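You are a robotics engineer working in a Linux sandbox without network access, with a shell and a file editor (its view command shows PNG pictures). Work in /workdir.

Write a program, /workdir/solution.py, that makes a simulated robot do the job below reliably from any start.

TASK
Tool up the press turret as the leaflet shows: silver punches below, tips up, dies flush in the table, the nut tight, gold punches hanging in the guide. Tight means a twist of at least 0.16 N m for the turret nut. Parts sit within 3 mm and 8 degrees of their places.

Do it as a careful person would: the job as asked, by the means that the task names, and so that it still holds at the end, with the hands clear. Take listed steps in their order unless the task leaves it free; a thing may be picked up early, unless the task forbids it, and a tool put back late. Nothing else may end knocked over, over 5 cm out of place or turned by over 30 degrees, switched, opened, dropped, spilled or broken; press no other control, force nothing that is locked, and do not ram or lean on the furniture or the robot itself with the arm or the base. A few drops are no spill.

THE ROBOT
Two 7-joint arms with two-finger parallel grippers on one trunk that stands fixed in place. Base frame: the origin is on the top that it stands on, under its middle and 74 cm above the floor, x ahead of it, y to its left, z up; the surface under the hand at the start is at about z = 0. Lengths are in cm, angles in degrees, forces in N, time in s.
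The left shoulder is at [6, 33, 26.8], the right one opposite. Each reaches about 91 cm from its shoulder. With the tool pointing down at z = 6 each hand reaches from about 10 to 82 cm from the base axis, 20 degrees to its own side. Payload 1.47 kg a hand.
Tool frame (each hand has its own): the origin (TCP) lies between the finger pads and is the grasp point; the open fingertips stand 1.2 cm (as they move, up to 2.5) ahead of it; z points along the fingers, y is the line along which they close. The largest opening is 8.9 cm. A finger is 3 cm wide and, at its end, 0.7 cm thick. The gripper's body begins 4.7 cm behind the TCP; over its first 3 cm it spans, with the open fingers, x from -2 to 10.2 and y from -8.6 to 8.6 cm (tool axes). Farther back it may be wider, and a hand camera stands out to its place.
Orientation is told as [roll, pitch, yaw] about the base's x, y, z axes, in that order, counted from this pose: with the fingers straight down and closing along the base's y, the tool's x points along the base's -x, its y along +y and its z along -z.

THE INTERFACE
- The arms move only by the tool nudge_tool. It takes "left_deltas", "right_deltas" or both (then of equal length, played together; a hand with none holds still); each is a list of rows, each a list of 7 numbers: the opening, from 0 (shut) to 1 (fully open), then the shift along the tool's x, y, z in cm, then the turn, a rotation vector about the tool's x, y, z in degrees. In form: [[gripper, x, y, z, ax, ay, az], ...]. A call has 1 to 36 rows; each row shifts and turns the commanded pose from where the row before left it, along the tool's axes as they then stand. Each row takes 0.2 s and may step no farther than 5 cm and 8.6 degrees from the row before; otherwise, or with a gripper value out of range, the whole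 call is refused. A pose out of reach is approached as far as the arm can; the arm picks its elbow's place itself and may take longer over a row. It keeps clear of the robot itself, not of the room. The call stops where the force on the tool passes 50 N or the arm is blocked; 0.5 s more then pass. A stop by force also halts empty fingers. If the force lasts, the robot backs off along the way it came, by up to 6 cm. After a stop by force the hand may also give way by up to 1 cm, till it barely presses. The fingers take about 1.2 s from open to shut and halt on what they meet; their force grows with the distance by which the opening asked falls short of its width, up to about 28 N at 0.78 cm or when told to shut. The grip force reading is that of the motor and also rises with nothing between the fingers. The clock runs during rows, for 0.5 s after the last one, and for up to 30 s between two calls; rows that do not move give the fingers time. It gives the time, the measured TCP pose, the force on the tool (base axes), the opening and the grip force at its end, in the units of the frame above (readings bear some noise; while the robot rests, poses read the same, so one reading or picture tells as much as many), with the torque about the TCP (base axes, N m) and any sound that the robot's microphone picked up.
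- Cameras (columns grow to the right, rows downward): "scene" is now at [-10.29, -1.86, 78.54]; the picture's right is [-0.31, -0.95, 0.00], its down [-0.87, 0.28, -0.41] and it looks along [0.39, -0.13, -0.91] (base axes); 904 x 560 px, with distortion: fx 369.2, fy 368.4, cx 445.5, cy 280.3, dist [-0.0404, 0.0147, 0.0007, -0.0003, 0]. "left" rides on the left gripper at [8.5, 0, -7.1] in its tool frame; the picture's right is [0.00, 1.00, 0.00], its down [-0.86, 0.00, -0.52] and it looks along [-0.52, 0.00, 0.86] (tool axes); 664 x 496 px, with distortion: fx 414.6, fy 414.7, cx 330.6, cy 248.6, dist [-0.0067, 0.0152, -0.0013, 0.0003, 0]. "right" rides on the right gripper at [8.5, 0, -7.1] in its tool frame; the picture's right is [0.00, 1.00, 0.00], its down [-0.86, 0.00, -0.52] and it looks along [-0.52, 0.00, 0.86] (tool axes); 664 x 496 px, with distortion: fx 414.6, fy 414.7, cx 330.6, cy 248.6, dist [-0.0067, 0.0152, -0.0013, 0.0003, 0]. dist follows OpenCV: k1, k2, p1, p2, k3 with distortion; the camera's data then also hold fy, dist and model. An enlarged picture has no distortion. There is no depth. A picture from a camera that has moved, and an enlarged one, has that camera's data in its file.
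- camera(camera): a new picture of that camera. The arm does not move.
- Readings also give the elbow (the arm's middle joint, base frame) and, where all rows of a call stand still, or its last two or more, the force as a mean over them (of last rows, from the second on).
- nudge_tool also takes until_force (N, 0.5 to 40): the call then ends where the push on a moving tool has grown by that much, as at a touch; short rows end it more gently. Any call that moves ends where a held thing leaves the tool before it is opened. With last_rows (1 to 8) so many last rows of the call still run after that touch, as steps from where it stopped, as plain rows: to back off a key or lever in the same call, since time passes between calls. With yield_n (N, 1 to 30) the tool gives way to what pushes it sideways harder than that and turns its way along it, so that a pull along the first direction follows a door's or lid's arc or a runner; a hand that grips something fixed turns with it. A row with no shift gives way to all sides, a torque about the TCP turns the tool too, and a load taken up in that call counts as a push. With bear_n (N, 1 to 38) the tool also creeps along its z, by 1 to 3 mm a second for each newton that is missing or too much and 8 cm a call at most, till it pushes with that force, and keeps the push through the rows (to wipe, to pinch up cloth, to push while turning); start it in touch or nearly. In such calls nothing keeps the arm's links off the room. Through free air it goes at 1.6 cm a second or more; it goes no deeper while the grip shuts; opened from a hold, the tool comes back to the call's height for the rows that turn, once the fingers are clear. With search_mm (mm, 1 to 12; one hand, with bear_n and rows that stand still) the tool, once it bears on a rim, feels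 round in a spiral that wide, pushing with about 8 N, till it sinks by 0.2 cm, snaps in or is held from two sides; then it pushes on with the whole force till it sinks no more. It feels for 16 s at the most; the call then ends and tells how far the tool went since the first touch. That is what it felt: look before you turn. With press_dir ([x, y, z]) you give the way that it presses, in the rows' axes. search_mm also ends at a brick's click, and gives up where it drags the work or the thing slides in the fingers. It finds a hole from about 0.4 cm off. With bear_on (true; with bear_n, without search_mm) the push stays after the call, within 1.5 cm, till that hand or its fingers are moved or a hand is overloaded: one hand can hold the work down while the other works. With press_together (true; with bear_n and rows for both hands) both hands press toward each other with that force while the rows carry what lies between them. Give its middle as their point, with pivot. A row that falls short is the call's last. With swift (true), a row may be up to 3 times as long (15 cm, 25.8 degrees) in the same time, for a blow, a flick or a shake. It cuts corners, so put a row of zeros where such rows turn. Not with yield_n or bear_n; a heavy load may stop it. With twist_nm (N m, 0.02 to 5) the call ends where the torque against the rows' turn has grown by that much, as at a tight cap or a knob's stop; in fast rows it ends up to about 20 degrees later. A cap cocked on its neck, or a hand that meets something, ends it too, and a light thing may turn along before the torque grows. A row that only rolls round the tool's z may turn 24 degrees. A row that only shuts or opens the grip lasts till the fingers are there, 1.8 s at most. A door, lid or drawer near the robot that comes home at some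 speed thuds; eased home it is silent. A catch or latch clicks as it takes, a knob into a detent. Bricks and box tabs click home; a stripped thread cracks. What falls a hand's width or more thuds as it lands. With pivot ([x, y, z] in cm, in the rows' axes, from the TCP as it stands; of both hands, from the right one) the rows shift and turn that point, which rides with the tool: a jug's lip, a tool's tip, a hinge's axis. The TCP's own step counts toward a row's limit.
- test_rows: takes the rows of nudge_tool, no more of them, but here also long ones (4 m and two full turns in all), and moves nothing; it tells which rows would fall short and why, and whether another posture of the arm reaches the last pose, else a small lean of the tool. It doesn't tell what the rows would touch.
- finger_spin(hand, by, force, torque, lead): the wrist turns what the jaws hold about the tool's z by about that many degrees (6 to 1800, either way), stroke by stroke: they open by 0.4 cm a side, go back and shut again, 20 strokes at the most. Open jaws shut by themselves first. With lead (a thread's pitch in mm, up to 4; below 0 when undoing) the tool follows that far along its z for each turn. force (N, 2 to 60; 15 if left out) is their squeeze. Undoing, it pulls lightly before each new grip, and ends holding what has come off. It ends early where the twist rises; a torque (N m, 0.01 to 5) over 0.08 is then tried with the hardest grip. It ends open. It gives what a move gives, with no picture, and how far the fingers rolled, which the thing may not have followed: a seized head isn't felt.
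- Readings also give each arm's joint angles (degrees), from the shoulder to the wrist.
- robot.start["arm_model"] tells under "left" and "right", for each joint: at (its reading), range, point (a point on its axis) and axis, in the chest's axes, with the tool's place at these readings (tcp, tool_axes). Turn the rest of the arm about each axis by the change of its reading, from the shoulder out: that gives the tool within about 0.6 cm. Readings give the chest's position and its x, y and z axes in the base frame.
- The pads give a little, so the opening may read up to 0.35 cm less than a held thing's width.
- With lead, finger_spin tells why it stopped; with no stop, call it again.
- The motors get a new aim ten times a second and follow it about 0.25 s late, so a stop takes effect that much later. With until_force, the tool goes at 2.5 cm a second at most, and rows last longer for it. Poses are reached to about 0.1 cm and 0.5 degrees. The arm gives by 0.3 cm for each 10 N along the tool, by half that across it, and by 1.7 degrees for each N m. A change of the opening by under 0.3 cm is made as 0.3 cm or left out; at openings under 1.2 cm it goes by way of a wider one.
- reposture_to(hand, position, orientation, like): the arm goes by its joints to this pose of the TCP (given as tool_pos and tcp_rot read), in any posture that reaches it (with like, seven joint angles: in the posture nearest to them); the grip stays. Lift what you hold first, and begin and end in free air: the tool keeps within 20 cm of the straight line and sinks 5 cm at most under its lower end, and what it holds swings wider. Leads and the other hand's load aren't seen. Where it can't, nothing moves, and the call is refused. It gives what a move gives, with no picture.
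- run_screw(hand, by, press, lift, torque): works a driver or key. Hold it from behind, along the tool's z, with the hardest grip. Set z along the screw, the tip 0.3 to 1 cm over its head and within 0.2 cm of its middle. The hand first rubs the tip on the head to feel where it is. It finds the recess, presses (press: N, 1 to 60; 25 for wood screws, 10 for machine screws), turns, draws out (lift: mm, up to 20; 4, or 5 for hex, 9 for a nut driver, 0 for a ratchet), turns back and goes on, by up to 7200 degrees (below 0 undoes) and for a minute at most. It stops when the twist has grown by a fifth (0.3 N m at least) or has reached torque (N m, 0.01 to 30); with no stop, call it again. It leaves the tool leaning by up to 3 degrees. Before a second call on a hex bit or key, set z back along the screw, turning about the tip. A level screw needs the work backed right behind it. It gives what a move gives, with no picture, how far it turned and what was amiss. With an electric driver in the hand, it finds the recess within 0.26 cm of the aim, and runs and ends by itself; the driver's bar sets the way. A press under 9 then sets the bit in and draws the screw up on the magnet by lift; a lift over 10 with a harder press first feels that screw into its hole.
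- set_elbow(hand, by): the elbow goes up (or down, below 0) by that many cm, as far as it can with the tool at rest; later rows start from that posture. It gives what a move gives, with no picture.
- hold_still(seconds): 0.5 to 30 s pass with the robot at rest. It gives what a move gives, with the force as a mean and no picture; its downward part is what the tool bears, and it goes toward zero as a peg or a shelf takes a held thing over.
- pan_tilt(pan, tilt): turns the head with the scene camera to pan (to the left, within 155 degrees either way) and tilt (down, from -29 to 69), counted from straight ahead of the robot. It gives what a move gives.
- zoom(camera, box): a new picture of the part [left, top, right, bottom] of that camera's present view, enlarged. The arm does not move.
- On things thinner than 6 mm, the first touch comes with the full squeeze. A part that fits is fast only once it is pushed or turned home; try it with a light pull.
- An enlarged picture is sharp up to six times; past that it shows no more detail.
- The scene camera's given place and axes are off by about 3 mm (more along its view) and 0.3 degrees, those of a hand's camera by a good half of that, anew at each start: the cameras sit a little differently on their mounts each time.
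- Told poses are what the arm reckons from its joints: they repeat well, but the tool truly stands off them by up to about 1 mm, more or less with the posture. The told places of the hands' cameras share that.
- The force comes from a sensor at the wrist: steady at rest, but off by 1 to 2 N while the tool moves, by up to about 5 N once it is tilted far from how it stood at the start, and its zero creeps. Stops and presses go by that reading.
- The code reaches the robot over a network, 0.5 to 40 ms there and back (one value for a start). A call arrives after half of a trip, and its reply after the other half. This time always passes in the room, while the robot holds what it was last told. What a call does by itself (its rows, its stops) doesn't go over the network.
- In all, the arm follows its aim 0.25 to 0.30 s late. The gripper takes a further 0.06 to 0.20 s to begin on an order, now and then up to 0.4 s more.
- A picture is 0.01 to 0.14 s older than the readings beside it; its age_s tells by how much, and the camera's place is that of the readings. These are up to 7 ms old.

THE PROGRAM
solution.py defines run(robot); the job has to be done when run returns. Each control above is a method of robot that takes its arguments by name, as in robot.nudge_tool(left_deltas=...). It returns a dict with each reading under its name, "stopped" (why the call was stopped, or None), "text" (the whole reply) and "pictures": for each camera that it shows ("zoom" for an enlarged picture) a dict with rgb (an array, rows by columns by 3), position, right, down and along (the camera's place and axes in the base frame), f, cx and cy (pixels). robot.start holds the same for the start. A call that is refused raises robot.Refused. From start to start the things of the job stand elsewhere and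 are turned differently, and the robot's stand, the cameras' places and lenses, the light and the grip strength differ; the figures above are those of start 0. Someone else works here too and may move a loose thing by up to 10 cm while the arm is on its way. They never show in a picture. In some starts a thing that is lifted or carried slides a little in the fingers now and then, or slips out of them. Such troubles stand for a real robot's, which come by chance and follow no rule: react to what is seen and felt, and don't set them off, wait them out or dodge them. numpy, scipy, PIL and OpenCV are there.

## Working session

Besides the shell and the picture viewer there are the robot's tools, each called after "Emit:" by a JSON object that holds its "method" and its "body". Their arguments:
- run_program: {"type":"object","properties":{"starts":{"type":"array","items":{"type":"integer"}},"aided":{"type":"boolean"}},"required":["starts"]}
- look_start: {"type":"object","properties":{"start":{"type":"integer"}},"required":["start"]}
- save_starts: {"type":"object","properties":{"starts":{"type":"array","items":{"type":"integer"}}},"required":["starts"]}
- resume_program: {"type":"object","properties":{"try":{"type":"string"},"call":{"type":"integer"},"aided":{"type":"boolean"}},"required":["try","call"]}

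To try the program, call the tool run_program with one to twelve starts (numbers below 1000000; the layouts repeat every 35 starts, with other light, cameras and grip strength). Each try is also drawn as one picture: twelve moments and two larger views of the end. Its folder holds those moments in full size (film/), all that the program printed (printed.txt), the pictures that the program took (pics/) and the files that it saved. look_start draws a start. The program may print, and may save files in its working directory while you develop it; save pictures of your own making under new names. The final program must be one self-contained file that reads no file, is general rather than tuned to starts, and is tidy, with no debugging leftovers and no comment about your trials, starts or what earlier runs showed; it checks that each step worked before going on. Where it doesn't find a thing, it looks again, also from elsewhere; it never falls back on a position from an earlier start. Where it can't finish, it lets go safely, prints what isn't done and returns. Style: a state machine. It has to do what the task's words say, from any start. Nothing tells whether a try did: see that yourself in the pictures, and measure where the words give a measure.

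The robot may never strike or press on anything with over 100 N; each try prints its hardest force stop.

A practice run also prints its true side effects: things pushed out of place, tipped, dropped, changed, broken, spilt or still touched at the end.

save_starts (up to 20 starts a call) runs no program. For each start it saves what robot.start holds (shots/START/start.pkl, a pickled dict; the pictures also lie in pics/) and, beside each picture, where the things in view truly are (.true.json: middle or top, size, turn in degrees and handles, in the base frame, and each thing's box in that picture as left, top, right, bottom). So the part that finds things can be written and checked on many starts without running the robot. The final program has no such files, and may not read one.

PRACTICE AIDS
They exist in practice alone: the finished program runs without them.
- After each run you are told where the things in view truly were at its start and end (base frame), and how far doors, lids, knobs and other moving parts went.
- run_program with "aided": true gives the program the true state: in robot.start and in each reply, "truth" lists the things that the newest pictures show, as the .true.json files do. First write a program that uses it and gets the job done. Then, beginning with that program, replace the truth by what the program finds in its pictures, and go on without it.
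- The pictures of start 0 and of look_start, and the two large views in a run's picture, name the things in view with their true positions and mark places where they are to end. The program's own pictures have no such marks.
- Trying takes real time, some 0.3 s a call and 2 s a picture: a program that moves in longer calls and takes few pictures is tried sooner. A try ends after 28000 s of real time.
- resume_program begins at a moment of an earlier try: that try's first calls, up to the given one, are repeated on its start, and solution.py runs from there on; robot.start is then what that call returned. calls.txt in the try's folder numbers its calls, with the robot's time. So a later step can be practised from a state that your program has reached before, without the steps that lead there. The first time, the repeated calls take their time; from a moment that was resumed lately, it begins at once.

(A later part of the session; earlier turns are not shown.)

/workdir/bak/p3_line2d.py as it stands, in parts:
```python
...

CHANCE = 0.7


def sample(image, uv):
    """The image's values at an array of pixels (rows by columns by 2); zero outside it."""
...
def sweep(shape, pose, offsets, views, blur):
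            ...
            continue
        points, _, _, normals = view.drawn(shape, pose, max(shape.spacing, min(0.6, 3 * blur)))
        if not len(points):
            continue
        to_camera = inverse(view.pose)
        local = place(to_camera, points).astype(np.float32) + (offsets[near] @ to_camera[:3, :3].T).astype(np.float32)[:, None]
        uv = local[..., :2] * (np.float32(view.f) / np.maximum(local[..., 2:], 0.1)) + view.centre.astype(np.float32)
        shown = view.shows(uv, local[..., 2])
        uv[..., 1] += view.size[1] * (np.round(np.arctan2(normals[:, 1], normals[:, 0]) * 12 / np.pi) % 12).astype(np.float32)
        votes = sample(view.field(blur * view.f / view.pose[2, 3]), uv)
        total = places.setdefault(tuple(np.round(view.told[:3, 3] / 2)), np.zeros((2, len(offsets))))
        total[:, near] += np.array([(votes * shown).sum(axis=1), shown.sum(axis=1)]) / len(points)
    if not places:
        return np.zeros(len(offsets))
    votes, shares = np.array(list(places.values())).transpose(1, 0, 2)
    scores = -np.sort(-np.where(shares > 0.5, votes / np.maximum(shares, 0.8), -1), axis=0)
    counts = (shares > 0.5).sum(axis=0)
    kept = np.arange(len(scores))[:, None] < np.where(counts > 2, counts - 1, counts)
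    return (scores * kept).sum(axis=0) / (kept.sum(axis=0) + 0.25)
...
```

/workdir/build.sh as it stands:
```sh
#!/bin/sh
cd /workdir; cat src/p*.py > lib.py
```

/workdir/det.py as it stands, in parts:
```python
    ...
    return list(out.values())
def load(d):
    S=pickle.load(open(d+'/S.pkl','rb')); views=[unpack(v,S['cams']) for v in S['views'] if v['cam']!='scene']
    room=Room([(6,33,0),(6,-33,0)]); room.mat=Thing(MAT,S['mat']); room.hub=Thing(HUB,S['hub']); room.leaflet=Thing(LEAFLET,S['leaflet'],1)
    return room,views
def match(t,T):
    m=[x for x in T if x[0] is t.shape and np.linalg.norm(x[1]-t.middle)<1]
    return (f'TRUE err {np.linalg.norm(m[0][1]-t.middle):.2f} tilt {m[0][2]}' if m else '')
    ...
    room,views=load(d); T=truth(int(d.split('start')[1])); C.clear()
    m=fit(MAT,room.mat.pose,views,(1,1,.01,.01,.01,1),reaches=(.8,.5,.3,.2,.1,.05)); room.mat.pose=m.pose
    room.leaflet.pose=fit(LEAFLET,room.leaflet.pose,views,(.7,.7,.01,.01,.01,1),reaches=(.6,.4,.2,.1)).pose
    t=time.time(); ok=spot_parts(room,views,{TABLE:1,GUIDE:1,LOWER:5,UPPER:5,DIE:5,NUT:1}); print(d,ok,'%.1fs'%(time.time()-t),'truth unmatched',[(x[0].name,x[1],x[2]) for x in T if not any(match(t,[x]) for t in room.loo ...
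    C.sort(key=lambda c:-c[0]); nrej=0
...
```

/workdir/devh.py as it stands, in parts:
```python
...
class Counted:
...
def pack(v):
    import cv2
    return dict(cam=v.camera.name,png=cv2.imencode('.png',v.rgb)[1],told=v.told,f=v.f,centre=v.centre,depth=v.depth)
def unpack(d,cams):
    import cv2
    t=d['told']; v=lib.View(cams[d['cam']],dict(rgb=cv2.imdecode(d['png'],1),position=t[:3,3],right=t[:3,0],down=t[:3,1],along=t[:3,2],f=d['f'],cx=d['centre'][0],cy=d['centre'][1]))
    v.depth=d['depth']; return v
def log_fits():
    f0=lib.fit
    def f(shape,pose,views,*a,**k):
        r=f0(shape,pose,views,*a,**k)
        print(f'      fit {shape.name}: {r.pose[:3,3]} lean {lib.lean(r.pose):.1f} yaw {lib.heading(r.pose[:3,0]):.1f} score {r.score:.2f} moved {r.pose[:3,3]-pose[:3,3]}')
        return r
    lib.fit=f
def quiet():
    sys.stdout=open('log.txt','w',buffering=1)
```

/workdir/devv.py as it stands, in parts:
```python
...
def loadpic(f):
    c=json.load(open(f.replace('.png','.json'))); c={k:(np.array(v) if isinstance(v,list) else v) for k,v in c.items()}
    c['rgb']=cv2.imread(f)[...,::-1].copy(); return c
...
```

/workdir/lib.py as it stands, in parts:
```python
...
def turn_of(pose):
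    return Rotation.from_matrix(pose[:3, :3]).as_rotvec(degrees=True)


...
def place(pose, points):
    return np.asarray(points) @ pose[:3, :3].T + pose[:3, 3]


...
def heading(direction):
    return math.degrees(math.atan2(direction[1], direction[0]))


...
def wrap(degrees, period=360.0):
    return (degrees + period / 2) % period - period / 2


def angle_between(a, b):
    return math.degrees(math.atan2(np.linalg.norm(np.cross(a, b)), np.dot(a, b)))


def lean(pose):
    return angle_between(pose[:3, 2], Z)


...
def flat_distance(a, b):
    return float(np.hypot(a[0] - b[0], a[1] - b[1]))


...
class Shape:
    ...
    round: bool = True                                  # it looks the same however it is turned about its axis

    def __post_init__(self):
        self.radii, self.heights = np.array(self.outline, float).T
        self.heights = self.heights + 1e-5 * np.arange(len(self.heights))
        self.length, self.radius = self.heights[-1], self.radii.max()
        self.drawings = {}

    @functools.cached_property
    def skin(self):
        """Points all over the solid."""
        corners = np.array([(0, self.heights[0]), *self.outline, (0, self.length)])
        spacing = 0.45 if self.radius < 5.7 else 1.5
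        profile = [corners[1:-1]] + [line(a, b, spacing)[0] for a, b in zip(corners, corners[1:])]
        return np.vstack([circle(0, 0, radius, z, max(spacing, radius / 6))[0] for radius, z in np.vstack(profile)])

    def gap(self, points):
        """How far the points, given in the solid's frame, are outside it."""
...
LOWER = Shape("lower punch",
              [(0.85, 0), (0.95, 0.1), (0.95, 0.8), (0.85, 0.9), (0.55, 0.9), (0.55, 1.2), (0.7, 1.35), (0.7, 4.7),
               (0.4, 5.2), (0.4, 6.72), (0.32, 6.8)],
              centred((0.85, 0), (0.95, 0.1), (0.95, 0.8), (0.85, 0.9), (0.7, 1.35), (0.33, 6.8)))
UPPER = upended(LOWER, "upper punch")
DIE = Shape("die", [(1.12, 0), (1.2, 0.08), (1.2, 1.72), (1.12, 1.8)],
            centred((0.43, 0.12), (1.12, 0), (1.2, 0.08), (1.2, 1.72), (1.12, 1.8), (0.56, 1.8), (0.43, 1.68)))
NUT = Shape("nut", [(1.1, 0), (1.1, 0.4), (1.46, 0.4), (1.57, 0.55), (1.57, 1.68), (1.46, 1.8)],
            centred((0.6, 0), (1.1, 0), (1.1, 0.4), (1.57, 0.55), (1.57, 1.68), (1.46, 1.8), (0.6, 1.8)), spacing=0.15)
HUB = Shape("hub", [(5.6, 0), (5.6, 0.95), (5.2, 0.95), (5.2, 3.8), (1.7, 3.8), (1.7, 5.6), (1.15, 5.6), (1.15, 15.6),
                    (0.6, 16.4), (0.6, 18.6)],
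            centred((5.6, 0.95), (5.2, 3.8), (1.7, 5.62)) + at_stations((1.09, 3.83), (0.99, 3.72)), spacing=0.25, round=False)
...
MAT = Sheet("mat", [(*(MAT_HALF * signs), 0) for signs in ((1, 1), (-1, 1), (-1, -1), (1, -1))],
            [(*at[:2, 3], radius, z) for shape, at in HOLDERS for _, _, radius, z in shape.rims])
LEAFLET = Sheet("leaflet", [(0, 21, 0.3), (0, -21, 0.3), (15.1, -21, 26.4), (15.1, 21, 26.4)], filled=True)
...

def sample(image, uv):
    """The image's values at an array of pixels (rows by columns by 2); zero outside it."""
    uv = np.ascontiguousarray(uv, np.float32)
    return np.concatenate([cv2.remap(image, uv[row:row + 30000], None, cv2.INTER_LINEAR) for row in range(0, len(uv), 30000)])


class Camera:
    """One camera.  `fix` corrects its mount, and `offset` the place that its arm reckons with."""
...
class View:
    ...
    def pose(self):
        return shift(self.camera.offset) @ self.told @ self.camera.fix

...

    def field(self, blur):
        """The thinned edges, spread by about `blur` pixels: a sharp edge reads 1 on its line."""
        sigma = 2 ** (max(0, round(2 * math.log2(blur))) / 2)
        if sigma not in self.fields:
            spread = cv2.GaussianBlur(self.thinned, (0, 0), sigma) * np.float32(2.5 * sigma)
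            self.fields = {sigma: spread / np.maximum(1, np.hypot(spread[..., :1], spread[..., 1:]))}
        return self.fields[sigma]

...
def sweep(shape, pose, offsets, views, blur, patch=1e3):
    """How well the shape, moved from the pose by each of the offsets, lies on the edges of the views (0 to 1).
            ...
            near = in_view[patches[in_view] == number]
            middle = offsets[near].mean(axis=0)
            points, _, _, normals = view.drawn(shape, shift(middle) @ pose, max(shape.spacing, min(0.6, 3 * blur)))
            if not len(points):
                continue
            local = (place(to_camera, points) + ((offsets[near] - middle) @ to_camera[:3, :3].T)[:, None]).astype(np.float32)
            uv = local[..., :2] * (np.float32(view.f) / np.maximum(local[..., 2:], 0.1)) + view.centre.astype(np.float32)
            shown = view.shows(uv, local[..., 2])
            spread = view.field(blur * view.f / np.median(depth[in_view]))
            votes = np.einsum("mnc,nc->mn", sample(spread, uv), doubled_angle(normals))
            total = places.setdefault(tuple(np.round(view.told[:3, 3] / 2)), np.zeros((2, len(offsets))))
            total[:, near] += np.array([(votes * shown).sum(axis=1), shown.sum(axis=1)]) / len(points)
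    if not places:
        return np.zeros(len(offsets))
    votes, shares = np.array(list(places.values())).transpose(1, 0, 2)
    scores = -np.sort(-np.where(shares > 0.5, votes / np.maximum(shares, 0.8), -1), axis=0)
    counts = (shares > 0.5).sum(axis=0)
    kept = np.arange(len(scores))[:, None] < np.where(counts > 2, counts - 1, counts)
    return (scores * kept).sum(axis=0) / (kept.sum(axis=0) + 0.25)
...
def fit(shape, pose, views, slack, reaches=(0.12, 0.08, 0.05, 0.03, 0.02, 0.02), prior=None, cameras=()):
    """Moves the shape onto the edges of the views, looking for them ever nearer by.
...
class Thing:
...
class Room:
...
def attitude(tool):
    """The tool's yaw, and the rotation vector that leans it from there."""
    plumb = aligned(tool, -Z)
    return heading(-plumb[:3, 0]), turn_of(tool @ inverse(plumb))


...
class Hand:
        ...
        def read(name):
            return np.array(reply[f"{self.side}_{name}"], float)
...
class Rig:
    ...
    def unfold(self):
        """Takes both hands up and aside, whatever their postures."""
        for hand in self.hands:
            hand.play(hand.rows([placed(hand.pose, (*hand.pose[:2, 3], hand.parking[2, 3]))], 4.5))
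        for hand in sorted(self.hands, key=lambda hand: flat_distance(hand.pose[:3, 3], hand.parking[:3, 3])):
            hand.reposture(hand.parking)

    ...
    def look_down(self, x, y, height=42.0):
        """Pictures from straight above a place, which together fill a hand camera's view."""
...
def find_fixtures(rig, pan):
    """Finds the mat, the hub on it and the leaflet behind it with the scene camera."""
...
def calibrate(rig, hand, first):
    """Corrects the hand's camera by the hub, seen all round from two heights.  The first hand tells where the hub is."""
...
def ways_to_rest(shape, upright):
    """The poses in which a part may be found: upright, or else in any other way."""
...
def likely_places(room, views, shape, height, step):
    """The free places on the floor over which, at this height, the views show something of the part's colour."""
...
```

View /workdir/tmp/a.png

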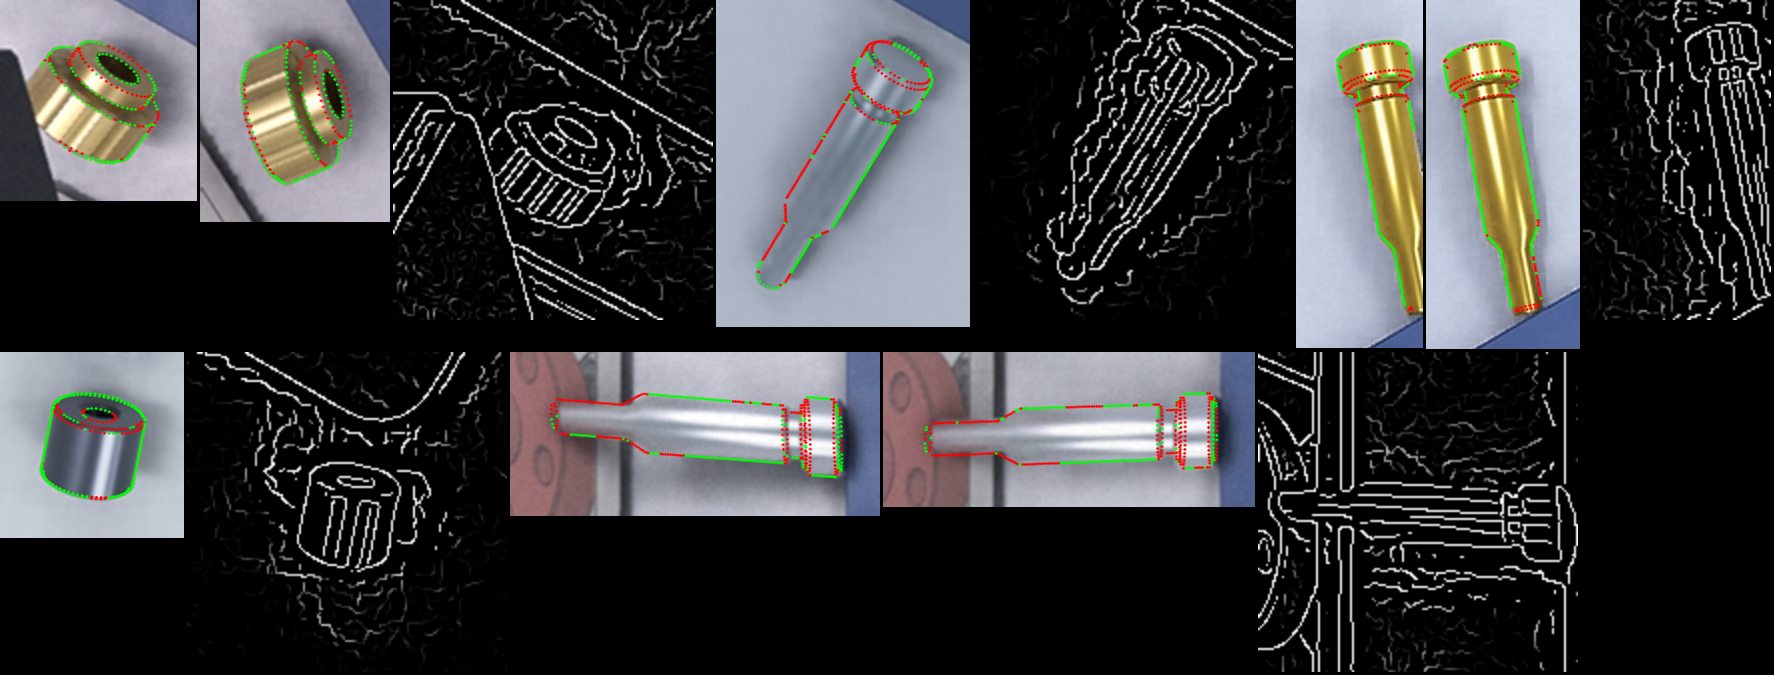

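```bash
cd /workdir && python3 - <<'E'
s=open('src/p3_vision.py').read(); l=open('bak/p3_line2d.py').read()
new=l[l.index('    def field(self, blur):'):l.index('    @functools.cached_property\n    def looks')]
old=s[s.index('    def field(self, blur):'):s.index('    @functools.cached_property\n    def looks')]
s=s.replace(old,new)
old=s[s.index('            spread = view.field('):s.index('            total = places.setdefault')]
s=s.replace(old,'''            uv[..., 1] += view.size[1] * (np.round(np.arctan2(normals[:, 1], normals[:, 0]) * 12 / np.pi) % 12).astype(np.float32)
            votes = sample(view.field(blur * view.f / np.median(depth[in_view])), uv)
''')
s=s.replace('def sample(','CHANCE = 0.7\n\n\ndef sample(',1)
open('src/p3_vision.py','w').write(s)
s=open('det.py').read()
old=s[s.index('def load(d):'):s.index('def match(')]
s=s.replace(old,'''def load(d,scene=True):
    S=pickle.load(open(d+'/S.pkl','rb')); views=[unpack(v,S['cams']) for v in S['views'] if v['cam']!='scene']
    room=Room([(6,33,0),(6,-33,0)]); room.mat=Thing(MAT,S['mat']); room.hub=Thing(HUB,S['hub']); room.leaflet=Thing(LEAFLET,S['leaflet'],1)
    room.mat.pose=fit(MAT,room.mat.pose,views,(1,1,.01,.01,.01,1),reaches=(.8,.5,.3,.2,.1,.05)).pose
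    room.leaflet.pose=fit(LEAFLET,room.leaflet.pose,views,(.7,.7,.01,.01,.01,1),reaches=(.6,.4,.2,.1)).pose
    if scene:
        sv=[unpack(v,S['cams']) for v in S['views'] if v['cam']=='scene']
        f=fit(MAT,room.mat.pose,sv,[1e-3]*6,reaches=(.8,.6,.5,.3,.2,.1,.05,.05),cameras=[sv[0].camera])
        h=fit(HUB,room.hub.pose,sv,(.3,.3,.3,.01,.01,1)); print('scene',f.score,h.score,h.pose[:3,3]-room.hub.pose[:3,3],[round(v.f/85) for v in sv])
        views+=sv
    return room,views
''')
s=s.replace("""    m=fit(MAT,room.mat.pose,views,(1,1,.01,.01,.01,1),reaches=(.8,.5,.3,.2,.1,.05)); room.mat.pose=m.pose
    room.leaflet.pose=fit(LEAFLET,room.leaflet.pose,views,(.7,.7,.01,.01,.01,1),reaches=(.6,.4,.2,.1)).pose
    t=time""","    t=time")
open('det.py','w').write(s)
E
./build.sh; cat > t17.py <<'E'
from det import *
import lib
for d,shape,c,yaw,tilt in (('runs/015_start0',NUT,(45.1,-12.8,1.5),-8,90),('runs/015_start4',LOWER,(47.5,17.5,.8),0,92),('runs/015_start13',UPPER,(24.9,-20.3,.8),-110,88),('runs/015_start22',DIE,(45.1,20.8,1.2),20,90),('runs/015_start28',LOWER,(46.3,32.5,1.5),0,92)):
  room,views=load(d); c=np.array(c)
  poses=[p for p in ways_to_rest(shape,False) if 80<lean(p)<100]
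  for ch,step,blur in ((0,.45,.2),(.5,.45,.2),(1,.45,.2),(.5,.3,.13)):
    lib.CHANCE=ch
    for v in views: v.fields={}
    t=time.time(); places=likely_places(room,views,shape,c[2],step)
    scores=np.array([sweep(shape,p,places,views,blur,16) for p in poses]); out=[]
    for k in range(40):
        which, where = np.unravel_index(scores.argmax(), scores.shape); s=scores.max()
        tr=flat_distance(places[where],c)<1 and abs(wrap(heading(poses[which][:3,2])-yaw))<25
        if tr or k<3: out.append(('T%d:'%k if tr else '')+'%.2f'%s)
        alike = np.array([angle_between(pose[:3, 2], poses[which][:3, 2]) < 50 for pose in poses])
        scores[alike[:, None] & (np.linalg.norm(places[:, :2] - places[where, :2], axis=1) < 1.5)] = -1
    print(d,shape.name,ch,step,blur,len(places),'%.1fs'%(time.time()-t),out)
E
python3 t17.py
```

```text
scene 0.47077999465038806 0.7720370210026881 [ 0.56 -0.2  -0.59] [15, 15, 15]
runs/015_start0 nut 0 0.45 0.2 1018 2.8s ['T0:0.71', '0.71', '0.70']
runs/015_start0 nut 0.5 0.45 0.2 1018 2.1s ['T0:0.51', '0.51', '0.49']
runs/015_start0 nut 1 0.45 0.2 1018 2.0s ['T0:0.31', '0.31', '0.28']
runs/015_start0 nut 0.5 0.3 0.13 2261 3.3s ['T0:0.49', '0.47', '0.45']
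scene 0.6482049127365727 0.7764165904224357 [ 0.35 -0.14 -0.62] [15, 15, 15]
runs/015_start4 lower punch 0 0.45 0.2 9547 22.6s ['T0:0.74', '0.71', '0.70']
runs/015_start4 lower punch 0.5 0.45 0.2 9547 21.6s ['T0:0.51', '0.48', '0.47']
runs/015_start4 lower punch 1 0.45 0.2 9547 20.1s ['T0:0.27', '0.27', '0.26']
runs/015_start4 lower punch 0.5 0.3 0.13 21650 50.9s ['T0:0.48', '0.45', '0.45']
scene 0.466510024130323 0.7866304145577552 [ 0.52  0.13 -0.46] [15, 15, 15]
runs/015_start13 upper punch 0 0.45 0.2 1000 4.2s ['T0:0.71', '0.59', '0.59']
runs/015_start13 upper punch 0.5 0.45 0.2 1000 3.2s ['T0:0.50', '0.41', '0.37']
runs/015_start13 upper punch 1 0.45 0.2 1000 3.4s ['T0:0.29', '0.24', '0.21']
runs/015_start13 upper punch 0.5 0.3 0.13 2221 6.3s ['T0:0.43', '0.35', '0.35']
scene 0.4000348242341772 0.2912207691185429 [-0.02  0.04  0.45] [15, 15, 15]
runs/015_start22 die 0 0.45 0.2 8976 7.4s ['0.80', '0.79', '0.77', 'T18:0.67']
runs/015_start22 die 0.5 0.45 0.2 8976 6.4s ['0.63', '0.61', '0.60', 'T21:0.50']
runs/015_start22 die 1 0.45 0.2 8976 6.8s ['0.46', '0.46', '0.45', 'T30:0.32']
runs/015_start22 die 0.5 0.3 0.13 20166 16.3s ['0.54', '0.53', '0.52', 'T17:0.48']
scene 0.59924276976877 0.7837534603530933 [ 0.23  0.16 -0.38] [15, 15, 15]
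runs/015_start28 lower punch 0 0.45 0.2 8823 19.0s ['0.67', '0.66', '0.66', 'T3:0.66']
runs/015_start28 lower punch 0.5 0.45 0.2 8823 19.0s ['T0:0.46', '0.46', '0.45']
runs/015_start28 lower punch 1 0.45 0.2 8823 20.0s ['0.28', '0.28', '0.26', 'T3:0.26']
runs/015_start28 lower punch 0.5 0.3 0.13 19754 47.1s ['0.41', 'T1:0.41', '0.41']
```

```bash
cd /workdir && sed -i 's/^CHANCE = 0.7/CHANCE = 0.5/' src/p3_vision.py && ./build.sh && cat > record.py <<'E'
import sys; sys.path.insert(0,'/workdir')
from devh import *
from lib import *
def run(robot):
    quiet(); log_fits(); robot=Counted(robot); t0=time.time()
    rig=Rig(robot); rig.unfold(); print([h.joints for h in rig.hands],robot.clock)
    find_fixtures(rig,0)
    for k,h in enumerate(rig.hands[::-1]):
        calibrate(rig,h,k==0); print(h.camera.fix[:3,3],turn_of(h.camera.fix),h.camera.offset,robot.clock,h.joints)
    views=[]
    for x,y in ((-6,33),(9,22),(-6,8),(9,-6),(-6,-20),(9,-33)):
        views+=rig.look_down(*place(rig.room.mat.pose,(x,y,0))[:2]); print(rig.working.side,rig.working.joints,attitude(rig.working.pose)[0],robot.clock)
    print(robot.clock,time.time()-t0,time.process_time())
    pickle.dump(dict(views=[pack(v) for v in views],cams={c.name:c for c in [rig.scene]+[h.camera for h in rig.hands]},mat=rig.room.mat.pose,hub=rig.room.hub.pose,leaflet=rig.room.leaflet.pose),open('S.pkl','wb'))
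E
cp record.py solution.py; python3 - <<'E'
# check the new sweep on the recorded fixture pictures
import sys; sys.path.insert(0,'/workdir')
from devh import *; from lib import *; from devv import *
log_fits()
class R:
    def __init__(s,d): s.p=[loadpic(f) for f in sorted(glob.glob(d+'/pics/*zoom.png'))[:2]]
    def pan_tilt(s,**k): pass
    def zoom(s,**k): return {'pictures':{'zoom':s.p.pop(0)}}
import glob,types
for d in sorted(glob.glob('/workdir/runs/01[45]_start*')):
    rig=types.SimpleNamespace(robot=R(d),scene=Camera('scene',loadpic(d+'/pics/000_scene.png')),room=Room([]))
    t=time.time(); find_fixtures(rig,0); print(d,time.time()-t)
E
```

```text
      fit mat: [29.78 17.06  0.8 ] lean 0.0 yaw -0.2 score 0.46 moved [-0.42  0.26  0.  ]
      fit leaflet: [48.98 17.07  0.01] lean 0.0 yaw -0.2 score 0.74 moved [0.   0.07 0.01]
      fit hub: [25.63 17.12  0.55] lean 0.0 yaw -90.2 score 0.86 moved [ 0.1   0.06 -0.26]
/workdir/runs/014_start25 3.633671998977661
      fit mat: [ 29.51 -12.59   0.8 ] lean 0.0 yaw -0.1 score 0.50 moved [0.11 0.21 0.  ]
      fit leaflet: [ 48.87 -13.76   0.01] lean 0.0 yaw -0.0 score 0.74 moved [0.16 0.08 0.  ]
      fit hub: [ 25.51 -12.71   0.31] lean 0.1 yaw -90.1 score 0.83 moved [ 0.26 -0.11 -0.5 ]
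/workdir/runs/014_start5 3.299367904663086
      fit mat: [ 30.01 -13.74   0.8 ] lean 0.0 yaw 0.2 score 0.49 moved [-0.19 -0.14  0.  ]
      fit leaflet: [ 48.7  -16.99   0.01] lean 0.0 yaw 2.6 score 0.67 moved [ 0.09 -0.34  0.  ]
      fit hub: [ 25.92 -13.82   0.39] lean 0.1 yaw -89.9 score 0.85 moved [ 0.16 -0.09 -0.42]
/workdir/runs/015_start0 3.35085391998291
      fit mat: [30.05 16.38  0.8 ] lean 0.0 yaw -0.1 score 0.48 moved [-0.15 -0.42  0.  ]
      fit leaflet: [49.05 13.51  0.01] lean 0.0 yaw -1.4 score 0.83 moved [-0.2  -0.42  0.  ]
      fit hub: [25.92 16.55  0.42] lean 0.1 yaw -90.1 score 0.85 moved [ 0.12  0.18 -0.38]
/workdir/runs/015_start13 3.263317823410034
      fit mat: [ 30.22 -12.79   0.8 ] lean 0.0 yaw 0.5 score 0.41 moved [0.02 0.01 0.  ]
      fit leaflet: [ 48.63 -15.67   0.  ] lean 0.0 yaw 2.4 score 0.58 moved [-0.19 -0.05  0.  ]
      fit hub: [ 25.8  -13.06   0.66] lean 0.0 yaw -89.8 score 0.85 moved [ 0.07 -0.02 -0.14]
/workdir/runs/015_start17 3.359706163406372
      fit mat: [ 30.27 -13.26   0.81] lean 0.0 yaw 0.2 score 0.45 moved [ 0.07 -0.46  0.01]
      fit leaflet: [ 49.39 -18.34   0.01] lean 0.0 yaw -0.8 score 0.46 moved [-0.08  0.25  0.01]
      fit hub: [ 26.22 -13.32   0.45] lean 0.1 yaw -89.9 score 0.84 moved [ 0.19 -0.06 -0.36]
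/workdir/runs/015_start22 2.9343156814575195
      fit mat: [30.02 17.33  0.81] lean 0.0 yaw -0.1 score 0.37 moved [-0.18 -0.27  0.01]
      fit leaflet: [49.43 17.46  0.01] lean 0.0 yaw 0.0 score 0.79 moved [0.22 0.17 0.01]
      fit hub: [25.85 17.44  0.54] lean 0.1 yaw -90.0 score 0.85 moved [ 0.09  0.11 -0.27]
/workdir/runs/015_start28 3.5180134773254395
      fit mat: [ 29.82 -13.4    0.8 ] lean 0.0 yaw -0.0 score 0.54 moved [-0.38  0.2   0.  ]
      fit leaflet: [ 48.62 -18.61   0.  ] lean 0.0 yaw 1.5 score 0.77 moved [0.2  0.19 0.  ]
      fit hub: [ 25.88 -13.42   0.11] lean 0.1 yaw -90.1 score 0.83 moved [ 0.3  -0.02 -0.69]
/workdir/runs/015_start4 3.537905693054199
```

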